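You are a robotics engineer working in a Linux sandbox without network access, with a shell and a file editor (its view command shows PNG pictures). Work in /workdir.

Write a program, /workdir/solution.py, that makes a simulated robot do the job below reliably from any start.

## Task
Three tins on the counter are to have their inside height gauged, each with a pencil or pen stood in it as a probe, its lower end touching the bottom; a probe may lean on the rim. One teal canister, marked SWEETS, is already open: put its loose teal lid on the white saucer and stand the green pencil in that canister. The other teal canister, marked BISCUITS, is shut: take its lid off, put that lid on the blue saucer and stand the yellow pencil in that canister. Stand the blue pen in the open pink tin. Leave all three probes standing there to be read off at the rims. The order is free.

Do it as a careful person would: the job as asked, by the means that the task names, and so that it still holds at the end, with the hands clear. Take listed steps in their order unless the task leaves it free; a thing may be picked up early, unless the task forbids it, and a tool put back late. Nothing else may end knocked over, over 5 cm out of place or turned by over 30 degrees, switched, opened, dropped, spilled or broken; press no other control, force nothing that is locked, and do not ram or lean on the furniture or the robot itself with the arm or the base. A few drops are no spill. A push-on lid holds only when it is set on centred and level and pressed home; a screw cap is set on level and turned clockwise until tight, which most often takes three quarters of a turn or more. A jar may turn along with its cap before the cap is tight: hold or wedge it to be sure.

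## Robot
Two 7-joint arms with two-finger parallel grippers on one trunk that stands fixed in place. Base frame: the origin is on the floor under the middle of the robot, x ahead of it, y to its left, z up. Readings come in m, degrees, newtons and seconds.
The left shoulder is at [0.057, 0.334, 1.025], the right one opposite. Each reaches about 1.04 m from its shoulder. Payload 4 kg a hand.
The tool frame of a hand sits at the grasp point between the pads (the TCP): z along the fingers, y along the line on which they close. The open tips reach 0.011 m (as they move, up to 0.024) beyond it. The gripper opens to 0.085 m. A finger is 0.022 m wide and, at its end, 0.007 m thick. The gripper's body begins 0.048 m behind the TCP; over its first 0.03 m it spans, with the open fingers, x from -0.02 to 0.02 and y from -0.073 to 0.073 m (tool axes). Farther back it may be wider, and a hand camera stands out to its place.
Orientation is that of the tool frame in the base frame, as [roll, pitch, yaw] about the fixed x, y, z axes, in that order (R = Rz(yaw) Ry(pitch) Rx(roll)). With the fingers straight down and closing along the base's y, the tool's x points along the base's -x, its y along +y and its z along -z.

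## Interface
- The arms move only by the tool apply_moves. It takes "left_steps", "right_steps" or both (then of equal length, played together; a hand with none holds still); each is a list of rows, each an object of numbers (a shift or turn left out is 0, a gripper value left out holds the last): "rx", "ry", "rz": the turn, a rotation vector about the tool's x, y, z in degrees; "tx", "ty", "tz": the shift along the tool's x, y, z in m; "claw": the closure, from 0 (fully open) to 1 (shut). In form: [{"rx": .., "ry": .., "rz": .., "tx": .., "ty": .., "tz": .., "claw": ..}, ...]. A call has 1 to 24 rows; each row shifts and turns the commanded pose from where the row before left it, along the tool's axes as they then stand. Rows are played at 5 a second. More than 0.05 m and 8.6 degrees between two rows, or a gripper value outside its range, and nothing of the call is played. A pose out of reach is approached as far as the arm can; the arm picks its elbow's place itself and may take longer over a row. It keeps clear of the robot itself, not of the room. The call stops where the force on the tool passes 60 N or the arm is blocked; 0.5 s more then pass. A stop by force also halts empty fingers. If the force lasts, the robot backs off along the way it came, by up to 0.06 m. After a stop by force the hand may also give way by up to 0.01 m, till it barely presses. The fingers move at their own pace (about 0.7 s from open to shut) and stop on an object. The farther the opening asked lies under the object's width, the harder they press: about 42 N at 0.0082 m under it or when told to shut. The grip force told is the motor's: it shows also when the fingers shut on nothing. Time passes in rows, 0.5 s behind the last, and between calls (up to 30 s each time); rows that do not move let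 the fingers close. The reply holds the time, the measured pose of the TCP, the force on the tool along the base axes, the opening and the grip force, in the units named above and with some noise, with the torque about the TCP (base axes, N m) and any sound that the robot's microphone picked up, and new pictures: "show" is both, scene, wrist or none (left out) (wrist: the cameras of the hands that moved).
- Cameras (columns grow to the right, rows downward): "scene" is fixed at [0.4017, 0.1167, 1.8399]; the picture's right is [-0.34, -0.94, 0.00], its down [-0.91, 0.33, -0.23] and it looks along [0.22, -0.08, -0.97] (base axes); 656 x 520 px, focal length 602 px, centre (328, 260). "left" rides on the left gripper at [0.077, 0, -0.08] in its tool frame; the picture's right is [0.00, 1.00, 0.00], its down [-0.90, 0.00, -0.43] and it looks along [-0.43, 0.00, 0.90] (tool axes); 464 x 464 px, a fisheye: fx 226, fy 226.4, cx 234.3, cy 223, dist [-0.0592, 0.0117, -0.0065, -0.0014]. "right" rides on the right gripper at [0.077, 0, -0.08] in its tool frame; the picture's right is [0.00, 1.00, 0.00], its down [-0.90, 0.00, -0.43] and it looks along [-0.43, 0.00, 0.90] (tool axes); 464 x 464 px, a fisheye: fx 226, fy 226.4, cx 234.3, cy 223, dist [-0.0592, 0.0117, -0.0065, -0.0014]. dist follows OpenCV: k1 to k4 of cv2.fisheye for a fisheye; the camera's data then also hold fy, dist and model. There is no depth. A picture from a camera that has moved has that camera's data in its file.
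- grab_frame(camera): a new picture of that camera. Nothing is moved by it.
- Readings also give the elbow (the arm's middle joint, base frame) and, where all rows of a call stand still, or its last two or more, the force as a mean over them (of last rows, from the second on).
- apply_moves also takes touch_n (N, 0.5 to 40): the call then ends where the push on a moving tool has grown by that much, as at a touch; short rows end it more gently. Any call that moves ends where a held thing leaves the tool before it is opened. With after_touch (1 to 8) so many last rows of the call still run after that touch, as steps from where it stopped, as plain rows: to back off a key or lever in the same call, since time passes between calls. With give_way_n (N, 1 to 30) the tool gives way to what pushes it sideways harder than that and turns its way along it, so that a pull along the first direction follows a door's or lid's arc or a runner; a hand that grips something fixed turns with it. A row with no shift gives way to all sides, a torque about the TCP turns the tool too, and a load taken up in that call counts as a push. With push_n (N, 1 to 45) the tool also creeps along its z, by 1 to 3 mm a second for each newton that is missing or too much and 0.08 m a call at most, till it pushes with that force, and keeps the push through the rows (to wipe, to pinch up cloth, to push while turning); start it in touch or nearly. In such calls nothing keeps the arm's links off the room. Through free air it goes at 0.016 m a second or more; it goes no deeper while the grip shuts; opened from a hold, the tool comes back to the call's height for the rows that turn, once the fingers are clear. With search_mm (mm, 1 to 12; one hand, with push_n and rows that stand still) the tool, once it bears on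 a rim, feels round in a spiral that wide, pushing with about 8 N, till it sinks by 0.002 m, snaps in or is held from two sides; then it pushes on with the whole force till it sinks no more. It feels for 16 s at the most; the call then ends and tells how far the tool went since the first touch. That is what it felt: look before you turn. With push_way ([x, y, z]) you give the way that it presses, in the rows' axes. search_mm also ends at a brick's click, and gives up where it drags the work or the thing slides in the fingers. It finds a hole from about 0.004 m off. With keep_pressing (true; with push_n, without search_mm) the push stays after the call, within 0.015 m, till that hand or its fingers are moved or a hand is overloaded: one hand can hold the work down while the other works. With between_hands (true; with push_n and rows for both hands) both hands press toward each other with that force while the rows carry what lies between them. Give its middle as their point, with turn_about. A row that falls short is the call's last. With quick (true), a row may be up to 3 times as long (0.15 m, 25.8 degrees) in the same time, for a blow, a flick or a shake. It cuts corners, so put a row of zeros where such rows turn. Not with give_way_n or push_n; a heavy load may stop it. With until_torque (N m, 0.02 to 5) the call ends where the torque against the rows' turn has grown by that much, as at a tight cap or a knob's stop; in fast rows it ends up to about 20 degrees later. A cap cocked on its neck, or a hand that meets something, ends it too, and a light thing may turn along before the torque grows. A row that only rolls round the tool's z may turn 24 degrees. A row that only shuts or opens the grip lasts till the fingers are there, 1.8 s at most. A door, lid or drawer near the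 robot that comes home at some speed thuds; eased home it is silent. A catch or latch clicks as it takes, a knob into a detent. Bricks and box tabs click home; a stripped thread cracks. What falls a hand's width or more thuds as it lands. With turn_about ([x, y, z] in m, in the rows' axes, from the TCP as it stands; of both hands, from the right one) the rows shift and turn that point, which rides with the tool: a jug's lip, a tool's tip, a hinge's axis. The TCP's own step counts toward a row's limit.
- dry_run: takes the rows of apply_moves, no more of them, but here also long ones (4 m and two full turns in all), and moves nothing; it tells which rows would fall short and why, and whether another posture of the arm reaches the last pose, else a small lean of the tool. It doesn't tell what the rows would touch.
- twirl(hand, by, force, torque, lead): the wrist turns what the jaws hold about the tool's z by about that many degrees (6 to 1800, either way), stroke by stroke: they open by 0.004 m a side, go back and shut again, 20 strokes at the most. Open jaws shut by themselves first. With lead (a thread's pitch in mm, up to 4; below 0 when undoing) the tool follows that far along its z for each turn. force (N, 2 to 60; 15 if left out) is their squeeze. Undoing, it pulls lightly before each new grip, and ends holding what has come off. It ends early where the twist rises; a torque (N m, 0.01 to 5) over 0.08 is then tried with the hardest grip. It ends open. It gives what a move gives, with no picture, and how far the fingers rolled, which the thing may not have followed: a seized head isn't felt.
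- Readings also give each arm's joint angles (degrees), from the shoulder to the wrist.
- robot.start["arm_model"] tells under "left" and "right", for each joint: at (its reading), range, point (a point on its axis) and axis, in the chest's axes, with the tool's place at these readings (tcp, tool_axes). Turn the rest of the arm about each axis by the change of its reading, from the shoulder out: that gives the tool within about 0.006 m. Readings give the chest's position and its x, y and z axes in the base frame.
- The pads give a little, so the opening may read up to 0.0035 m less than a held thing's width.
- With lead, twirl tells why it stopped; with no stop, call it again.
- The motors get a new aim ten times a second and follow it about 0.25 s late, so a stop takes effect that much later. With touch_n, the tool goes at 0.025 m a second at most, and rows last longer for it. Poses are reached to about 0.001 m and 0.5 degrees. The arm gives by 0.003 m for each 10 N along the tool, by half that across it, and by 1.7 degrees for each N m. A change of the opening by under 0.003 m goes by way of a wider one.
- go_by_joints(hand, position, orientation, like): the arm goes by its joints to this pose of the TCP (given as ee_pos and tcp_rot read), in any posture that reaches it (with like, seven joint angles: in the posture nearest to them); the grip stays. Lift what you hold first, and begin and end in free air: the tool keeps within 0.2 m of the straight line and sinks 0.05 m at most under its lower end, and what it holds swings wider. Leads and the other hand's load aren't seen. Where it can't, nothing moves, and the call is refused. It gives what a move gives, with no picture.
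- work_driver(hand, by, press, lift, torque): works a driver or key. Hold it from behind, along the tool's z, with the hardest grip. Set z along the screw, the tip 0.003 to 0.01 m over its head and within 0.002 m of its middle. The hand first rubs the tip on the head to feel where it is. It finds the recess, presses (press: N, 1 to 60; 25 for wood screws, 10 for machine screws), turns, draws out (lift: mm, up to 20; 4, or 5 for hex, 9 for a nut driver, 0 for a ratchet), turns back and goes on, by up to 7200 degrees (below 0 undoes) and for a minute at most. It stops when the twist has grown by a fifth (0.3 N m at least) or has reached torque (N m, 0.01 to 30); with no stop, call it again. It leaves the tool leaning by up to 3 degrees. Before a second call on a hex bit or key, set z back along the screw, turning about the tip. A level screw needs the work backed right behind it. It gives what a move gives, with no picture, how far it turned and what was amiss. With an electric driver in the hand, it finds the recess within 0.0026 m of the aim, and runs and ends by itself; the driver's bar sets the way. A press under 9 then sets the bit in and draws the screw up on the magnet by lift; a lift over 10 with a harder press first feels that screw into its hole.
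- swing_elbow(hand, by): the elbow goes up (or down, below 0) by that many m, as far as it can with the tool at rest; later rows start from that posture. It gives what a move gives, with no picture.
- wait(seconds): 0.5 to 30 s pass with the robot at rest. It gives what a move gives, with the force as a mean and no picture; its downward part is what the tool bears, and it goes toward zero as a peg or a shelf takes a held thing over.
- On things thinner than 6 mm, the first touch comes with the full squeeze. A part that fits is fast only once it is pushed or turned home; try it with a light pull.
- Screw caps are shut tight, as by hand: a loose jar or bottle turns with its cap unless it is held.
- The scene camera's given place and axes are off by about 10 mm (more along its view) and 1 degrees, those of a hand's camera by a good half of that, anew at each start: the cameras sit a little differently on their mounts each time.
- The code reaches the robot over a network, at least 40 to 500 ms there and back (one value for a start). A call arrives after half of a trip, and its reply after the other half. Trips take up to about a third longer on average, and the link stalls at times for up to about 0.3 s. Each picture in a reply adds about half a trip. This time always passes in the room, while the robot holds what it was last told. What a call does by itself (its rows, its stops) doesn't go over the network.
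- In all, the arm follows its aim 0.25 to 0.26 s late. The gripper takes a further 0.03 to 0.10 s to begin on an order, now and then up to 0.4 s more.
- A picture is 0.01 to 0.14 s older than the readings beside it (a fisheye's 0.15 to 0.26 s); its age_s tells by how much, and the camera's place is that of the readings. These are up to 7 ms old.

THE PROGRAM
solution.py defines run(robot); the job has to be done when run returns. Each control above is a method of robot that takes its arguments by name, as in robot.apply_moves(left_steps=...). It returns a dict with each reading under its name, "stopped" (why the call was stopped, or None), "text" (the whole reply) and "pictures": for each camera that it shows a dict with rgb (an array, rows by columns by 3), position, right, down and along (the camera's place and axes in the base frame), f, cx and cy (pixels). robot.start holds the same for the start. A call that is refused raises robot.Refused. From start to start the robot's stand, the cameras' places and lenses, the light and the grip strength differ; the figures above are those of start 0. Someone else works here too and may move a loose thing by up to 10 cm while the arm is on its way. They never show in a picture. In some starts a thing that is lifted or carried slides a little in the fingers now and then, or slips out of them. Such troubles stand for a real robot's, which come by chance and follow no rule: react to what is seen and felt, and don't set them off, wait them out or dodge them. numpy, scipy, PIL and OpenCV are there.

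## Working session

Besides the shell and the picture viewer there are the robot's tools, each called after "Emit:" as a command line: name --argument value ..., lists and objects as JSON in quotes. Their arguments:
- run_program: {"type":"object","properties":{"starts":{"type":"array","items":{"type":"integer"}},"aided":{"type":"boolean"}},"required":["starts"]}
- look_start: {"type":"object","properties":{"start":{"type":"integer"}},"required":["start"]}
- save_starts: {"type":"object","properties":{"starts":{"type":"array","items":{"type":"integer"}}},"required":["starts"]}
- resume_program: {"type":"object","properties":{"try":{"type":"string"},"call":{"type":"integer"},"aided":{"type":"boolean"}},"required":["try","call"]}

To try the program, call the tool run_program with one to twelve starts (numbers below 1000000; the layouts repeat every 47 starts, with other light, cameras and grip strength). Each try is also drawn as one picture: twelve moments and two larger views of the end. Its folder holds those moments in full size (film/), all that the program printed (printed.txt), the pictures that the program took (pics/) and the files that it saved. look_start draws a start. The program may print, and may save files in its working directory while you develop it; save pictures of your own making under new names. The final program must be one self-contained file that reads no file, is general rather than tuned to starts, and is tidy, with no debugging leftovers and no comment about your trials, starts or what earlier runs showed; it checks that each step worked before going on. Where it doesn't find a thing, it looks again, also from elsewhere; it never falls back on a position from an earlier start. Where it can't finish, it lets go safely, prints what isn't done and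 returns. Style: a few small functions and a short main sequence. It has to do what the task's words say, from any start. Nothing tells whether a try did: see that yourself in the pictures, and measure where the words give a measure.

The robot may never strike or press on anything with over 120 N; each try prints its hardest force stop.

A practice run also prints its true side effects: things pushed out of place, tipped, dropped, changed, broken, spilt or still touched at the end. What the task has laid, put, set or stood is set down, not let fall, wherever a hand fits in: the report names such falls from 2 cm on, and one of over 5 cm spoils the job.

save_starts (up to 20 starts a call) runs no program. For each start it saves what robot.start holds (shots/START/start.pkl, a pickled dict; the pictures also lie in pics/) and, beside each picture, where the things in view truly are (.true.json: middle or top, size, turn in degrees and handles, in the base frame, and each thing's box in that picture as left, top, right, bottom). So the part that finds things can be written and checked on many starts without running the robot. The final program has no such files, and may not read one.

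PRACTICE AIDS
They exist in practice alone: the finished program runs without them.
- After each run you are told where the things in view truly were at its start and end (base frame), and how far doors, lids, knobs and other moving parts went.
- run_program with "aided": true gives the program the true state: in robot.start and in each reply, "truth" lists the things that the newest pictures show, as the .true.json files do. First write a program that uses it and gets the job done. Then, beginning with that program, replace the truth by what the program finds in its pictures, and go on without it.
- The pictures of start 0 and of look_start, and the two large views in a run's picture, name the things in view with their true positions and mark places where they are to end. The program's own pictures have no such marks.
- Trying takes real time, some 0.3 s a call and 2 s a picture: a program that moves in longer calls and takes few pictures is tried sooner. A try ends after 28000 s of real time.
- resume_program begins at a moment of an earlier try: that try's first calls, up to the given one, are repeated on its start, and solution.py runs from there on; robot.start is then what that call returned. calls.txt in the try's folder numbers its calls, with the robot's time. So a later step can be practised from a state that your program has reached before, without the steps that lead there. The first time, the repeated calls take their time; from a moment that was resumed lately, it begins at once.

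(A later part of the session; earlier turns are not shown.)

Emit:
run_program --starts '[13,15,18,19,20,21,22,23,24,25,26,27]' --aided true

```text
start 13: the program ran to its end; ended at 426 s after 254 calls; force stops 0; side effects: none; picture: runs/015_start13/film.png
truly, at the start (base frame, m): canister middle [0.74, 0.14, 0.835], turned -90.0 degrees; pencil middle [0.57, 0.06, 0.764], turned 0.0 degrees; pencil middle [0.57, -0.13, 0.764], turned 0.0 degrees; jar top [0.71, -0.18, 0.764], turned -90.0 degrees; pen middle [0.56, -0.03, 0.765], turned 0.0 degrees; tea top [0.75, -0.02, 0.764], turned -90.0 degrees; lid middle [0.57, -0.28, 0.782], turned -90.0 degrees; saucer top [0.66, -0.41, 0.766], turned -90.0 degrees; lid middle [0.74, 0.14, 0.918], turned -90.0 degrees; saucer top [0.65, 0.33, 0.766], turned -90.0 degrees; canister middle [0.71, -0.18, 0.835], turned -90.0 degrees; saucer middle [0.65, 0.33, 0.77], turned -90.0 degrees
truly, at the end (base frame, m): canister middle [0.74, 0.14, 0.835], turned -90.0 degrees; pencil middle [0.762, 0.135, 0.847], turned 168.0 degrees; jar top [0.74, 0.14, 0.764], turned -90.0 degrees; pencil middle [0.734, -0.175, 0.848], turned -165.0 degrees; jar top [0.71, -0.18, 0.764], turned -90.0 degrees; pen middle [0.767, -0.012, 0.832], turned -163.0 degrees; tea top [0.75, -0.02, 0.764], turned -90.0 degrees; lid middle [0.663, -0.412, 0.794], turned -103.0 degrees; saucer top [0.66, -0.41, 0.766], turned -90.0 degrees; lid middle [0.65, 0.331, 0.794], turned -75.0 degrees; saucer top [0.65, 0.33, 0.766], turned -90.0 degrees; saucer middle [0.66, -0.41, 0.77], turned -90.0 degrees
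truly, parts that move: sealer timer dial turns from 0 (shut) to 180 (open) degrees: 0 at the start, 0 to 0 on the way, 0 at the end; sealer arm turns from -24 (shut) to 0 (open) degrees: -24 at the start, -24 to -24 on the way, -24 at the end; kitchen scale tare button slides from 0 (shut) to 2 (open) mm: -0 at the start, -0 to -0 on the way, -0 at the end; left stock cupboard door turns from 0 (shut) to 108 (open) degrees: 0 at the start, 0 to 0 on the way, 0 at the end
[54] SWEETS lid; [88] BISCUITS lid; [122] blue pen; Setback: the fingers missed the blue pen.
  [141] scene: blue pen jumped [-15. -59.]
[141] blue pen; [179] green pencil; [217] yellow pencil; end [254] t=426 cpu=26

start 15: the program ran to its end; ended at 386 s after 236 calls; force stops 0; side effects: none; picture: runs/015_start15/film.png
truly, at the start (base frame, m): canister middle [0.79, 0.19, 0.835], turned -90.0 degrees; pencil middle [0.62, 0.11, 0.764], turned 0.0 degrees; jar top [0.79, 0.19, 0.764], turned -90.0 degrees; pencil middle [0.62, -0.08, 0.764], turned 0.0 degrees; jar top [0.76, -0.13, 0.764], turned -90.0 degrees; pen middle [0.61, 0.02, 0.765], turned 0.0 degrees; tea top [0.8, 0.03, 0.764], turned -90.0 degrees; lid middle [0.62, -0.23, 0.782], turned -90.0 degrees; saucer top [0.71, -0.36, 0.766], turned -90.0 degrees; lid middle [0.79, 0.19, 0.918], turned -90.0 degrees; saucer top [0.7, 0.38, 0.766], turned -90.0 degrees; canister middle [0.76, -0.13, 0.835], turned -90.0 degrees
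truly, at the end (base frame, m): canister middle [0.79, 0.192, 0.835], turned -90.0 degrees; pencil middle [0.813, 0.187, 0.847], turned 166.0 degrees; jar top [0.79, 0.192, 0.764], turned -90.0 degrees; pencil middle [0.781, -0.124, 0.847], turned -172.0 degrees; jar top [0.76, -0.13, 0.764], turned -90.0 degrees; pen middle [0.816, 0.019, 0.832], turned 156.0 degrees; tea top [0.8, 0.03, 0.764], turned -90.0 degrees; lid middle [0.714, -0.361, 0.794], turned -103.0 degrees; saucer top [0.71, -0.36, 0.766], turned -90.0 degrees; lid middle [0.702, 0.381, 0.794], turned -75.0 degrees; saucer top [0.7, 0.38, 0.766], turned -90.0 degrees; open mango pouch middle [0.66, 0.755, 0.768]
truly, parts that move: sealer timer dial turns from 0 (shut) to 180 (open) degrees: 0 at the start, 0 to 0 on the way, 0 at the end; sealer arm turns from -24 (shut) to 0 (open) degrees: -24 at the start, -24 to -24 on the way, -24 at the end; kitchen scale tare button slides from 0 (shut) to 2 (open) mm: -0 at the start, -0 to -0 on the way, -0 at the end; left stock cupboard door turns from 0 (shut) to 108 (open) degrees: 0 at the start, 0 to 0 on the way, 0 at the end
[54] SWEETS lid; [88] BISCUITS lid; [122] blue pen;   [148] touch -5.9 mm blue pen
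[160] green pencil; [198] yellow pencil; end [236] t=385 cpu=30

start 18: the program ran to its end; ended at 1375 s after 673 calls; force stops 0; side effects: none; picture: runs/015_start18/film.png
truly, at the start (base frame, m): canister middle [0.74, 0.14, 0.835], turned -90.0 degrees; pencil middle [0.57, 0.06, 0.764], turned 0.0 degrees; pencil middle [0.57, -0.13, 0.764], turned 0.0 degrees; jar top [0.71, -0.18, 0.764], turned -90.0 degrees; pen middle [0.56, -0.03, 0.765], turned 0.0 degrees; tea top [0.75, -0.02, 0.764], turned -90.0 degrees; lid middle [0.57, -0.28, 0.782], turned -90.0 degrees; saucer top [0.66, -0.41, 0.766], turned -90.0 degrees; lid middle [0.74, 0.14, 0.918], turned -90.0 degrees; saucer top [0.65, 0.33, 0.766], turned -90.0 degrees; canister middle [0.71, -0.18, 0.835], turned -90.0 degrees; saucer middle [0.65, 0.33, 0.77], turned -90.0 degrees
truly, at the end (base frame, m): canister middle [0.739, 0.14, 0.835], turned -90.0 degrees; pencil middle [0.761, 0.135, 0.847], turned 168.0 degrees; pencil middle [0.733, -0.174, 0.847], turned -169.0 degrees; jar top [0.71, -0.18, 0.764], turned -90.0 degrees; pen middle [0.542, -0.028, 0.764], turned 0.0 degrees; tea top [0.751, -0.019, 0.764], turned -91.0 degrees; lid middle [0.662, -0.41, 0.794], turned -100.0 degrees; saucer top [0.66, -0.41, 0.766], turned -90.0 degrees; lid middle [0.649, 0.331, 0.794], turned -75.0 degrees; saucer top [0.65, 0.33, 0.766], turned -90.0 degrees; open mango pouch middle [0.61, 0.705, 0.768]; saucer middle [0.66, -0.41, 0.77], turned -90.0 degrees
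truly, parts that move: sealer timer dial turns from 0 (shut) to 180 (open) degrees: 0 at the start, 0 to 0 on the way, 0 at the end; sealer arm turns from -24 (shut) to 0 (open) degrees: -24 at the start, -24 to -24 on the way, -24 at the end; kitchen scale tare button slides from 0 (shut) to 2 (open) mm: -0 at the start, -0 to -0 on the way, -0 at the end; left stock cupboard door turns from 0 (shut) to 108 (open) degrees: 0 at the start, 0 to 0 on the way, 0 at the end
  [182] right: yellow pencil jumped [21. -1.]
  [187] in hand: [-25.   0.   8.] 1.0 deg
  [193] touch -17.9 mm blue pen
Setback: the blue pen did not come to the bottom of the pink tin.
  [210] scene: blue pen jumped [-33.  -1.]
[210] blue pen; Setback: the blue pen slipped out of the fingers.
  [230] scene misses ['blue pen']
[237] blue pen;   [253] right: yellow pencil jumped [21. -1.]
  [258] left: yellow pencil jumped [-23.   2.]
  [258] in hand: [-24.   0.   8.] 1.4 deg
  [264] touch -18.0 mm blue pen
Setback: the blue pen did not come to the bottom of the pink tin.
  [281] scene: blue pen jumped [-31.  -0.]
[281] blue pen;   [297] right: yellow pencil jumped [23. -1.]
  [302] left: yellow pencil jumped [-15.   2.]
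  [302] in hand: [-23.  -0.   8.] 1.4 deg
  [308] touch -17.7 mm blue pen
Setback: the blue pen did not come to the bottom of the pink tin.
  [325] scene: blue pen jumped [-30.  -0.]
[325] blue pen;   [346] in hand: [-24.  -0.   7.] 1.1 deg
  [352] touch -17.3 mm blue pen
Setback: the blue pen did not come to the bottom of the pink tin.
  [369] scene: blue pen jumped [-33.  -0.]
[369] blue pen;   [385] right: yellow pencil jumped [18. -1.]
  [390] in hand: [-24.  -0.   6.] 1.1 deg
  [396] touch -18.2 mm blue pen
Setback: the blue pen did not come to the bottom of the pink tin.
  [413] scene: blue pen jumped [-30.   0.]
[413] blue pen;   [429] right: yellow pencil jumped [24. -1.]
  [434] left: yellow pencil jumped [-26.   2.]
  [434] in hand: [-23.   0.   7.] 1.2 deg
  [440] touch -19.0 mm blue pen
Setback: the blue pen did not come to the bottom of the pink tin.
  [457] scene: blue pen jumped [-30.   4.]
[457] blue pen;   [473] right: yellow pencil jumped [20. -1.]
  [478] in hand: [-23.   0.   6.] 1.0 deg
  [484] touch -17.6 mm blue pen
Setback: the blue pen did not come to the bottom of the pink tin.
  [501] scene: blue pen jumped [-32.   2.]
[501] blue pen;   [517] right: yellow pencil jumped [21. -0.]
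  [522] left: yellow pencil jumped [-23.   1.]
  [522] in hand: [-24.   0.   6.] 0.9 deg
  [528] touch -17.7 mm blue pen
Setback: the blue pen did not come to the bottom of the pink tin.
  [545] scene: blue pen jumped [-31.   2.]
[545] green pencil; [583] yellow pencil; Setback: the yellow pencil slipped out of the fingers.
  [604] scene misses ['yellow pencil']
[611] yellow pencil; Setback: the yellow pencil has to be laid straight and taken by its end.
[636] yellow pencil; Not done: the blue pen to the pink tin.
end [673] t=1374 cpu=53

start 19: the program ran to its end; ended at 459 s after 235 calls; force stops 0; side effects: none; picture: runs/015_start19/film.png
truly, at the start (base frame, m): canister middle [0.74, 0.19, 0.835], turned -90.0 degrees; pencil middle [0.57, 0.11, 0.764], turned 0.0 degrees; pencil middle [0.57, -0.08, 0.764], turned 0.0 degrees; jar top [0.71, -0.13, 0.764], turned -90.0 degrees; pen middle [0.56, 0.02, 0.765], turned 0.0 degrees; lid middle [0.57, -0.23, 0.782], turned -90.0 degrees; saucer top [0.66, -0.36, 0.766], turned -90.0 degrees; lid middle [0.74, 0.19, 0.918], turned -90.0 degrees; saucer top [0.65, 0.38, 0.766], turned -90.0 degrees; canister middle [0.71, -0.13, 0.835], turned -90.0 degrees
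truly, at the end (base frame, m): canister middle [0.74, 0.189, 0.835], turned -90.0 degrees; pencil middle [0.762, 0.184, 0.847], turned 168.0 degrees; pencil middle [0.732, -0.124, 0.847], turned -162.0 degrees; jar top [0.71, -0.13, 0.764], turned -90.0 degrees; pen middle [0.767, 0.019, 0.832], turned 156.0 degrees; lid middle [0.661, -0.362, 0.794], turned -105.0 degrees; saucer top [0.66, -0.36, 0.766], turned -90.0 degrees; lid middle [0.65, 0.378, 0.794], turned -73.0 degrees; saucer top [0.65, 0.38, 0.766], turned -90.0 degrees; open mango pouch middle [0.61, 0.755, 0.768]; saucer middle [0.65, 0.38, 0.77], turned -90.0 degrees; saucer middle [0.66, -0.36, 0.77], turned -90.0 degrees
truly, parts that move: sealer timer dial turns from 0 (shut) to 180 (open) degrees: 0 at the start, 0 to 0 on the way, 0 at the end; sealer arm turns from -24 (shut) to 0 (open) degrees: -24 at the start, -24 to -24 on the way, -24 at the end; kitchen scale tare button slides from 0 (shut) to 2 (open) mm: -0 at the start, -0 to -0 on the way, -0 at the end; left stock cupboard door turns from 0 (shut) to 108 (open) degrees: 0 at the start, 0 to 0 on the way, 0 at the end
[54] SWEETS lid; [88] BISCUITS lid; [122] blue pen;   [148] touch -5.9 mm blue pen
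[160] green pencil;   [182] in hand: [ 2. -0.  7.] 5.8 deg
[198] yellow pencil;   [224] touch -5.2 mm yellow pencil
end [235] t=458 cpu=29

start 20: the program ran to its end; ended at 532 s after 298 calls; force stops 0; side effects: none; picture: runs/015_start20/film.png
truly, at the start (base frame, m): canister middle [0.79, 0.19, 0.835], turned -90.0 degrees; pencil middle [0.62, 0.11, 0.764], turned 0.0 degrees; pencil middle [0.62, -0.08, 0.764], turned 0.0 degrees; pen middle [0.61, 0.02, 0.765], turned 0.0 degrees; tea top [0.8, 0.03, 0.764], turned -90.0 degrees; lid middle [0.62, -0.23, 0.782], turned -90.0 degrees; saucer top [0.71, -0.36, 0.766], turned -90.0 degrees; lid middle [0.79, 0.19, 0.918], turned -90.0 degrees; saucer top [0.7, 0.38, 0.766], turned -90.0 degrees; canister middle [0.76, -0.13, 0.835], turned -90.0 degrees
truly, at the end (base frame, m): canister middle [0.79, 0.19, 0.835], turned -90.0 degrees; pencil middle [0.813, 0.184, 0.847], turned 169.0 degrees; pencil middle [0.783, -0.126, 0.847], turned -163.0 degrees; jar top [0.76, -0.13, 0.764], turned -90.0 degrees; pen middle [0.816, 0.012, 0.832], turned 133.0 degrees; lid middle [0.712, -0.363, 0.794], turned -103.0 degrees; saucer top [0.71, -0.36, 0.766], turned -90.0 degrees; lid middle [0.701, 0.377, 0.794], turned -70.0 degrees; saucer top [0.7, 0.38, 0.766], turned -90.0 degrees; open mango pouch middle [0.66, 0.755, 0.768]
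truly, parts that move: sealer timer dial turns from 0 (shut) to 180 (open) degrees: 0 at the start, 0 to 0 on the way, 0 at the end; sealer arm turns from -24 (shut) to 0 (open) degrees: -24 at the start, -24 to -24 on the way, -24 at the end; kitchen scale tare button slides from 0 (shut) to 2 (open) mm: -0 at the start, -0 to -0 on the way, -0 at the end; left stock cupboard door turns from 0 (shut) to 108 (open) degrees: 0 at the start, 0 to 0 on the way, 0 at the end
  [53] scene: blue saucer jumped [ -4. -20.]
  [53] scene: blue saucer jumped [ 3. 23.]
  [53] scene: yellow pencil jumped [-99. -86.]
  [54] scene: yellow pencil jumped [ -1. 183.]
[54] SWEETS lid;   [57] right: yellow pencil jumped [ 99. -98.]
  [88] scene: yellow pencil jumped [-97.  15.]
[88] BISCUITS lid;   [91] left: yellow pencil jumped [ 94. -12.]
  [122] scene: yellow pencil jumped [-97.  39.]
[122] blue pen;   [126] left: yellow pencil jumped [100. -37.]
Setback: the blue pen slipped out of the fingers.
  [144] scene: yellow pencil jumped [-101.  120.]
  [144] scene misses ['blue pen']
  [147] left: yellow pencil jumped [  97. -121.]
[154] blue pen;   [192] scene: yellow pencil jumped [-98. 129.]
[192] green pencil;   [196] right: yellow pencil jumped [  99. -129.]
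Setback: the green pencil slipped out of the fingers.
  [214] scene: yellow pencil jumped [ -99. -238.]
  [214] scene misses ['green pencil']
[221] green pencil;   [258] scene: yellow pencil jumped [ -0. 140.]
[258] yellow pencil;   [261] left: yellow pencil jumped [100.  99.]
end [298] t=532 cpu=37

start 21: the program ran to its end; ended at 476 s after 250 calls; force stops 0; side effects: none; picture: runs/015_start21/film.png
truly, at the start (base frame, m): canister middle [0.74, 0.24, 0.835], turned -90.0 degrees; pencil middle [0.57, 0.16, 0.764], turned 0.0 degrees; pencil middle [0.57, -0.03, 0.764], turned 0.0 degrees; jar top [0.71, -0.08, 0.764], turned -90.0 degrees; pen middle [0.56, 0.07, 0.765], turned 0.0 degrees; tea top [0.75, 0.08, 0.764], turned -90.0 degrees; lid middle [0.57, -0.18, 0.782], turned -90.0 degrees; saucer top [0.66, -0.31, 0.766], turned -90.0 degrees; lid middle [0.74, 0.24, 0.918], turned -90.0 degrees; saucer top [0.65, 0.43, 0.766], turned -90.0 degrees; canister middle [0.71, -0.08, 0.835], turned -90.0 degrees; saucer middle [0.66, -0.31, 0.77], turned -90.0 degrees
truly, at the end (base frame, m): canister middle [0.74, 0.239, 0.835], turned -90.0 degrees; pencil middle [0.762, 0.235, 0.847], turned 169.0 degrees; jar top [0.74, 0.239, 0.764], turned -90.0 degrees; pencil middle [0.731, -0.071, 0.847], turned -159.0 degrees; jar top [0.71, -0.08, 0.764], turned -90.0 degrees; pen middle [0.767, 0.069, 0.832], turned 155.0 degrees; tea top [0.75, 0.08, 0.764], turned -90.0 degrees; lid middle [0.663, -0.312, 0.794], turned -104.0 degrees; saucer top [0.66, -0.31, 0.766], turned -90.0 degrees; lid middle [0.65, 0.427, 0.794], turned -73.0 degrees; saucer top [0.65, 0.43, 0.766], turned -90.0 degrees; saucer middle [0.65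, 0.43, 0.77], turned -90.0 degrees; open mango pouch middle [0.61, 0.805, 0.768]
truly, parts that move: sealer timer dial turns from 0 (shut) to 180 (open) degrees: 0 at the start, 0 to 0 on the way, 0 at the end; sealer arm turns from -24 (shut) to 0 (open) degrees: -24 at the start, -24 to -24 on the way, -24 at the end; kitchen scale tare button slides from 0 (shut) to 2 (open) mm: -0 at the start, -0 to -0 on the way, -0 at the end; left stock cupboard door turns from 0 (shut) to 108 (open) degrees: 0 at the start, 0 to 0 on the way, 0 at the end
[55] SWEETS lid; [89] BISCUITS lid; [123] blue pen;   [149] touch -6.8 mm blue pen
[160] green pencil;   [198] scene misses ['green pencil']
[205] yellow pencil;   [243] scene misses ['green pencil']
end [250] t=476 cpu=30

start 22: the program ran to its end; ended at 443 s after 234 calls; force stops 0; side effects: none; picture: runs/015_start22/film.png
truly, at the start (base frame, m): canister middle [0.69, 0.19, 0.835], turned -90.0 degrees; pencil middle [0.52, 0.11, 0.764], turned 0.0 degrees; pencil middle [0.52, -0.08, 0.764], turned 0.0 degrees; jar top [0.66, -0.13, 0.764], turned -90.0 degrees; pen middle [0.51, 0.02, 0.765], turned 0.0 degrees; tea top [0.7, 0.03, 0.764], turned -90.0 degrees; lid middle [0.52, -0.23, 0.782], turned -90.0 degrees; saucer top [0.61, -0.36, 0.766], turned -90.0 degrees; lid middle [0.69, 0.19, 0.918], turned -90.0 degrees; saucer top [0.6, 0.38, 0.766], turned -90.0 degrees; canister middle [0.66, -0.13, 0.835], turned -90.0 degrees; saucer middle [0.6, 0.38, 0.77], turned -90.0 degrees; tea tin middle [0.7, 0.03, 0.816], turned -90.0 degrees
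truly, at the end (base frame, m): canister middle [0.69, 0.189, 0.835], turned -90.0 degrees; pencil middle [0.712, 0.183, 0.847], turned 173.0 degrees; pencil middle [0.681, -0.121, 0.847], turned -164.0 degrees; jar top [0.66, -0.13, 0.764], turned -90.0 degrees; pen middle [0.716, 0.017, 0.832], turned 154.0 degrees; tea top [0.7, 0.03, 0.764], turned -90.0 degrees; lid middle [0.611, -0.361, 0.794], turned -105.0 degrees; saucer top [0.61, -0.36, 0.766], turned -90.0 degrees; lid middle [0.601, 0.376, 0.794], turned -72.0 degrees; saucer top [0.6, 0.38, 0.766], turned -90.0 degrees; open mango pouch middle [0.56, 0.755, 0.768]; saucer middle [0.6, 0.38, 0.77], turned -90.0 degrees; kitchen scale tare button middle [0.745, 0.666, 0.779], slid to -0.0 (shut 0.0, open 0.002); saucer middle [0.61, -0.36, 0.77], turned -90.0 degrees; sealed nutmeg pouch middle [0.775, -0.585, 0.767]
truly, parts that move: sealer timer dial turns from 0 (shut) to 180 (open) degrees: 0 at the start, 0 to 0 on the way, 0 at the end; sealer arm turns from -24 (shut) to 0 (open) degrees: -24 at the start, -24 to -24 on the way, -24 at the end; kitchen scale tare button slides from 0 (shut) to 2 (open) mm: -0 at the start, -0 to -0 on the way, -0 at the end; left stock cupboard door turns from 0 (shut) to 108 (open) degrees: 0 at the start, 0 to 0 on the way, 0 at the end
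[54] SWEETS lid; [88] BISCUITS lid; [122] blue pen; [159] green pencil; [197] yellow pencil;   [223] touch -6.6 mm yellow pencil
end [234] t=443 cpu=24

start 23: the program ran to its end; ended at 403 s after 236 calls; force stops 0; side effects: none; picture: runs/015_start23/film.png
truly, at the start (base frame, m): canister middle [0.74, 0.14, 0.835], turned -90.0 degrees; pencil middle [0.57, 0.06, 0.764], turned 0.0 degrees; jar top [0.74, 0.14, 0.764], turned -90.0 degrees; pencil middle [0.57, -0.13, 0.764], turned 0.0 degrees; jar top [0.71, -0.18, 0.764], turned -90.0 degrees; pen middle [0.56, -0.03, 0.765], turned 0.0 degrees; tea top [0.75, -0.02, 0.764], turned -90.0 degrees; lid middle [0.57, -0.28, 0.782], turned -90.0 degrees; saucer top [0.66, -0.41, 0.766], turned -90.0 degrees; lid middle [0.74, 0.14, 0.918], turned -90.0 degrees; saucer top [0.65, 0.33, 0.766], turned -90.0 degrees; canister middle [0.71, -0.18, 0.835], turned -90.0 degrees; saucer middle [0.66, -0.41, 0.77], turned -90.0 degrees; tea tin middle [0.75, -0.02, 0.816], turned -90.0 degrees; thank-you card middle [0.81, -0.21, 0.761], turned -95.0 degrees; teacup middle [0.82, -0.35, 0.791], turned 60.0 degrees
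truly, at the end (base frame, m): canister middle [0.739, 0.14, 0.835], turned -90.0 degrees; pencil middle [0.761, 0.135, 0.847], turned 167.0 degrees; jar top [0.739, 0.14, 0.764], turned -90.0 degrees; pencil middle [0.733, -0.176, 0.847], turned -165.0 degrees; jar top [0.71, -0.18, 0.764], turned -90.0 degrees; pen middle [0.766, -0.004, 0.831], turned -131.0 degrees; tea top [0.75, -0.02, 0.764], turned -90.0 degrees; lid middle [0.663, -0.411, 0.794], turned -102.0 degrees; saucer top [0.661, -0.41, 0.766], turned -90.0 degrees; lid middle [0.651, 0.33, 0.794], turned -75.0 degrees; saucer top [0.65, 0.33, 0.766], turned -90.0 degrees; saucer middle [0.661, -0.41, 0.77], turned -90.0 degrees
truly, parts that move: sealer timer dial turns from 0 (shut) to 180 (open) degrees: 0 at the start, 0 to 0 on the way, 0 at the end; sealer arm turns from -24 (shut) to 0 (open) degrees: -24 at the start, -24 to -24 on the way, -24 at the end; kitchen scale tare button slides from 0 (shut) to 2 (open) mm: -0 at the start, -0 to -0 on the way, -0 at the end; left stock cupboard door turns from 0 (shut) to 108 (open) degrees: 0 at the start, 0 to 0 on the way, 0 at the end
[54] SWEETS lid; [89] BISCUITS lid;   [92] left: green pencil jumped [16.  1.]
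  [123] scene: green pencil jumped [-16.  -1.]
[123] blue pen; [161] green pencil; [199] yellow pencil; end [236] t=402 cpu=26

start 24: the program ran to its end; ended at 485 s after 264 calls; force stops 0; side effects: none; picture: runs/015_start24/film.png
truly, at the start (base frame, m): canister middle [0.74, 0.19, 0.835], turned -90.0 degrees; pencil middle [0.57, 0.11, 0.764], turned 0.0 degrees; jar top [0.74, 0.19, 0.764], turned -90.0 degrees; pencil middle [0.57, -0.08, 0.764], turned 0.0 degrees; jar top [0.71, -0.13, 0.764], turned -90.0 degrees; pen middle [0.56, 0.02, 0.765], turned 0.0 degrees; tea top [0.75, 0.03, 0.764], turned -90.0 degrees; lid middle [0.57, -0.23, 0.782], turned -90.0 degrees; saucer top [0.66, -0.36, 0.766], turned -90.0 degrees; lid middle [0.74, 0.19, 0.918], turned -90.0 degrees; saucer top [0.65, 0.38, 0.766], turned -90.0 degrees; canister middle [0.71, -0.13, 0.835], turned -90.0 degrees; saucer middle [0.66, -0.36, 0.77], turned -90.0 degrees
truly, at the end (base frame, m): canister middle [0.74, 0.191, 0.835], turned -90.0 degrees; pencil middle [0.763, 0.187, 0.847], turned 168.0 degrees; jar top [0.74, 0.191, 0.764], turned -90.0 degrees; pencil middle [0.731, -0.124, 0.847], turned -165.0 degrees; jar top [0.71, -0.13, 0.764], turned -90.0 degrees; pen middle [0.766, 0.015, 0.832], turned 134.0 degrees; tea top [0.75, 0.03, 0.764], turned -90.0 degrees; lid middle [0.662, -0.36, 0.794], turned -104.0 degrees; saucer top [0.66, -0.36, 0.766], turned -90.0 degrees; lid middle [0.652, 0.381, 0.794], turned -74.0 degrees; saucer top [0.65, 0.38, 0.766], turned -90.0 degrees; saucer middle [0.65, 0.38, 0.77], turned -90.0 degrees; saucer middle [0.66, -0.36, 0.77], turned -90.0 degrees
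truly, parts that move: sealer timer dial turns from 0 (shut) to 180 (open) degrees: 0 at the start, 0 to 0 on the way, 0 at the end; sealer arm turns from -24 (shut) to 0 (open) degrees: -24 at the start, -24 to -24 on the way, -24 at the end; kitchen scale tare button slides from 0 (shut) to 2 (open) mm: -0 at the start, -0 to -0 on the way, -0 at the end; left stock cupboard door turns from 0 (shut) to 108 (open) degrees: 0 at the start, 0 to 0 on the way, 0 at the end
  [54] scene misses ['green pencil']
[61] SWEETS lid;   [95] scene misses ['green pencil']
[102] BISCUITS lid;   [136] scene misses ['green pencil']
[143] blue pen;   [181] scene misses ['green pencil']
[188] green pencil; [225] yellow pencil; end [263] t=484 cpu=34

start 25: the program ran to its end; ended at 376 s after 235 calls; force stops 0; side effects: none; picture: runs/015_start25/film.png
truly, at the start (base frame, m): canister middle [0.79, 0.19, 0.835], turned -90.0 degrees; pencil middle [0.62, 0.11, 0.764], turned 0.0 degrees; pencil middle [0.62, -0.08, 0.764], turned 0.0 degrees; jar top [0.76, -0.13, 0.764], turned -90.0 degrees; pen middle [0.61, 0.02, 0.765], turned 0.0 degrees; tea top [0.8, 0.03, 0.764], turned -90.0 degrees; lid middle [0.62, -0.23, 0.782], turned -90.0 degrees; saucer top [0.71, -0.36, 0.766], turned -90.0 degrees; lid middle [0.79, 0.19, 0.918], turned -90.0 degrees; saucer top [0.7, 0.38, 0.766], turned -90.0 degrees; saucer middle [0.7, 0.38, 0.77], turned -90.0 degrees; canister middle [0.76, -0.13, 0.835], turned -90.0 degrees
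truly, at the end (base frame, m): canister middle [0.79, 0.191, 0.835], turned -90.0 degrees; pencil middle [0.814, 0.189, 0.848], turned 170.0 degrees; pencil middle [0.783, -0.125, 0.847], turned -165.0 degrees; jar top [0.76, -0.13, 0.764], turned -90.0 degrees; pen middle [0.817, 0.021, 0.832], turned 151.0 degrees; tea top [0.8, 0.03, 0.764], turned -90.0 degrees; lid middle [0.711, -0.362, 0.794], turned -102.0 degrees; saucer top [0.71, -0.36, 0.766], turned -90.0 degrees; lid middle [0.698, 0.381, 0.794], turned -72.0 degrees; saucer top [0.7, 0.38, 0.766], turned -91.0 degrees
truly, parts that move: sealer timer dial turns from 0 (shut) to 180 (open) degrees: 0 at the start, 0 to 0 on the way, 0 at the end; sealer arm turns from -24 (shut) to 0 (open) degrees: -24 at the start, -24 to -24 on the way, -24 at the end; kitchen scale tare button slides from 0 (shut) to 2 (open) mm: -0 at the start, -0 to -0 on the way, -0 at the end; left stock cupboard door turns from 0 (shut) to 108 (open) degrees: 0 at the start, 0 to 0 on the way, 0 at the end
  [53] scene: blue saucer jumped [ -4. -29.]
  [53] scene: blue saucer jumped [ 4. 29.]
[54] SWEETS lid; [88] BISCUITS lid; [122] blue pen; [160] green pencil;   [176] right: yellow pencil jumped [17.  0.]
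  [197] scene: yellow pencil jumped [-16.   1.]
[197] yellow pencil; end [235] t=376 cpu=31

start 26: the program ran to its end; ended at 435 s after 235 calls; force stops 0; side effects: none; picture: runs/015_start26/film.png
truly, at the start (base frame, m): canister middle [0.74, 0.24, 0.835], turned -90.0 degrees; pencil middle [0.57, 0.16, 0.764], turned 0.0 degrees; pencil middle [0.57, -0.03, 0.764], turned 0.0 degrees; jar top [0.71, -0.08, 0.764], turned -90.0 degrees; pen middle [0.56, 0.07, 0.765], turned 0.0 degrees; tea top [0.75, 0.08, 0.764], turned -90.0 degrees; lid middle [0.57, -0.18, 0.782], turned -90.0 degrees; saucer top [0.66, -0.31, 0.766], turned -90.0 degrees; lid middle [0.74, 0.24, 0.918], turned -90.0 degrees; saucer top [0.65, 0.43, 0.766], turned -90.0 degrees; saucer middle [0.65, 0.43, 0.77], turned -90.0 degrees; canister middle [0.71, -0.08, 0.835], turned -90.0 degrees; tea tin middle [0.75, 0.08, 0.816], turned -90.0 degrees
truly, at the end (base frame, m): canister middle [0.741, 0.24, 0.835], turned -90.0 degrees; pencil middle [0.765, 0.238, 0.848], turned 170.0 degrees; jar top [0.741, 0.24, 0.764], turned -90.0 degrees; pencil middle [0.732, -0.074, 0.847], turned -160.0 degrees; jar top [0.71, -0.08, 0.764], turned -90.0 degrees; pen middle [0.768, 0.071, 0.832], turned 156.0 degrees; tea top [0.75, 0.08, 0.764], turned -90.0 degrees; lid middle [0.662, -0.312, 0.794], turned -106.0 degrees; saucer top [0.66, -0.31, 0.766], turned -90.0 degrees; lid middle [0.653, 0.43, 0.794], turned -72.0 degrees; saucer top [0.65, 0.43, 0.766], turned -90.0 degrees; saucer middle [0.65, 0.43, 0.77], turned -90.0 degrees
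truly, parts that move: sealer timer dial turns from 0 (shut) to 180 (open) degrees: 0 at the start, 0 to 0 on the way, 0 at the end; sealer arm turns from -24 (shut) to 0 (open) degrees: -24 at the start, -24 to -24 on the way, -24 at the end; kitchen scale tare button slides from 0 (shut) to 2 (open) mm: -0 at the start, -0 to -0 on the way, -0 at the end; left stock cupboard door turns from 0 (shut) to 108 (open) degrees: 0 at the start, 0 to 0 on the way, 0 at the end
[54] SWEETS lid; [88] BISCUITS lid; [122] blue pen; [159] green pencil;   [181] left: yellow pencil jumped [26.  0.]
  [197] scene: yellow pencil jumped [-27.   1.]
[197] yellow pencil; end [235] t=435 cpu=28

start 27: the program ran to its end; ended at 527 s after 282 calls; force stops 0; side effects: none; picture: runs/015_start27/film.png
truly, at the start (base frame, m): canister middle [0.69, 0.19, 0.835], turned -90.0 degrees; pencil middle [0.52, 0.11, 0.764], turned 0.0 degrees; jar top [0.69, 0.19, 0.764], turned -90.0 degrees; pencil middle [0.52, -0.08, 0.764], turned 0.0 degrees; jar top [0.66, -0.13, 0.764], turned -90.0 degrees; pen middle [0.51, 0.02, 0.765], turned 0.0 degrees; tea top [0.7, 0.03, 0.764], turned -90.0 degrees; lid middle [0.52, -0.23, 0.782], turned -90.0 degrees; saucer top [0.61, -0.36, 0.766], turned -90.0 degrees; lid middle [0.69, 0.19, 0.918], turned -90.0 degrees; saucer top [0.6, 0.38, 0.766], turned -90.0 degrees; canister middle [0.66, -0.13, 0.835], turned -90.0 degrees; saucer middle [0.61, -0.36, 0.77], turned -90.0 degrees
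truly, at the end (base frame, m): canister middle [0.689, 0.19, 0.835], turned -90.0 degrees; pencil middle [0.711, 0.184, 0.847], turned 169.0 degrees; jar top [0.689, 0.19, 0.764], turned -90.0 degrees; pencil middle [0.681, -0.122, 0.847], turned -163.0 degrees; jar top [0.66, -0.13, 0.764], turned -90.0 degrees; pen middle [0.717, 0.015, 0.831], turned 130.0 degrees; tea top [0.7, 0.03, 0.764], turned -90.0 degrees; lid middle [0.613, -0.361, 0.794], turned -108.0 degrees; saucer top [0.61, -0.36, 0.766], turned -90.0 degrees; lid middle [0.602, 0.381, 0.794], turned -70.0 degrees; saucer top [0.6, 0.38, 0.766], turned -90.0 degrees; open mango pouch middle [0.56, 0.755, 0.768]; saucer middle [0.6, 0.38, 0.77], turned -90.0 degrees; kitchen scale tare button middle [0.746, 0.666, 0.779], slid to -0.0 (shut 0.0, open 0.002); saucer middle [0.61, -0.36, 0.77], turned -90.0 degrees; sealed nutmeg pouch middle [0.775, -0.585, 0.767]
truly, parts that move: kitchen scale tare button slides from 0 (shut) to 2 (open) mm: -0 at the start, -0 to -0 on the way, -0 at the end; sealer timer dial turns from 0 (shut) to 180 (open) degrees: 0 at the start, 0 to 0 on the way, 0 at the end; sealer arm turns from -24 (shut) to 0 (open) degrees: -24 at the start, -24 to -24 on the way, -24 at the end; left stock cupboard door turns from 0 (shut) to 108 (open) degrees: 0 at the start, 0 to 0 on the way, 0 at the end
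[54] SWEETS lid; [88] BISCUITS lid; [122] blue pen; Setback: the blue pen slipped out of the fingers.
  [144] scene misses ['blue pen']
[151] blue pen;   [155] left: yellow pencil jumped [24. -3.]
Setback: the fingers missed the blue pen.
  [170] scene: blue pen jumped [55. 25.]
  [170] scene: yellow pencil jumped [-22.   2.]
[170] blue pen; [207] green pencil; [245] yellow pencil; end [282] t=527 cpu=31
```

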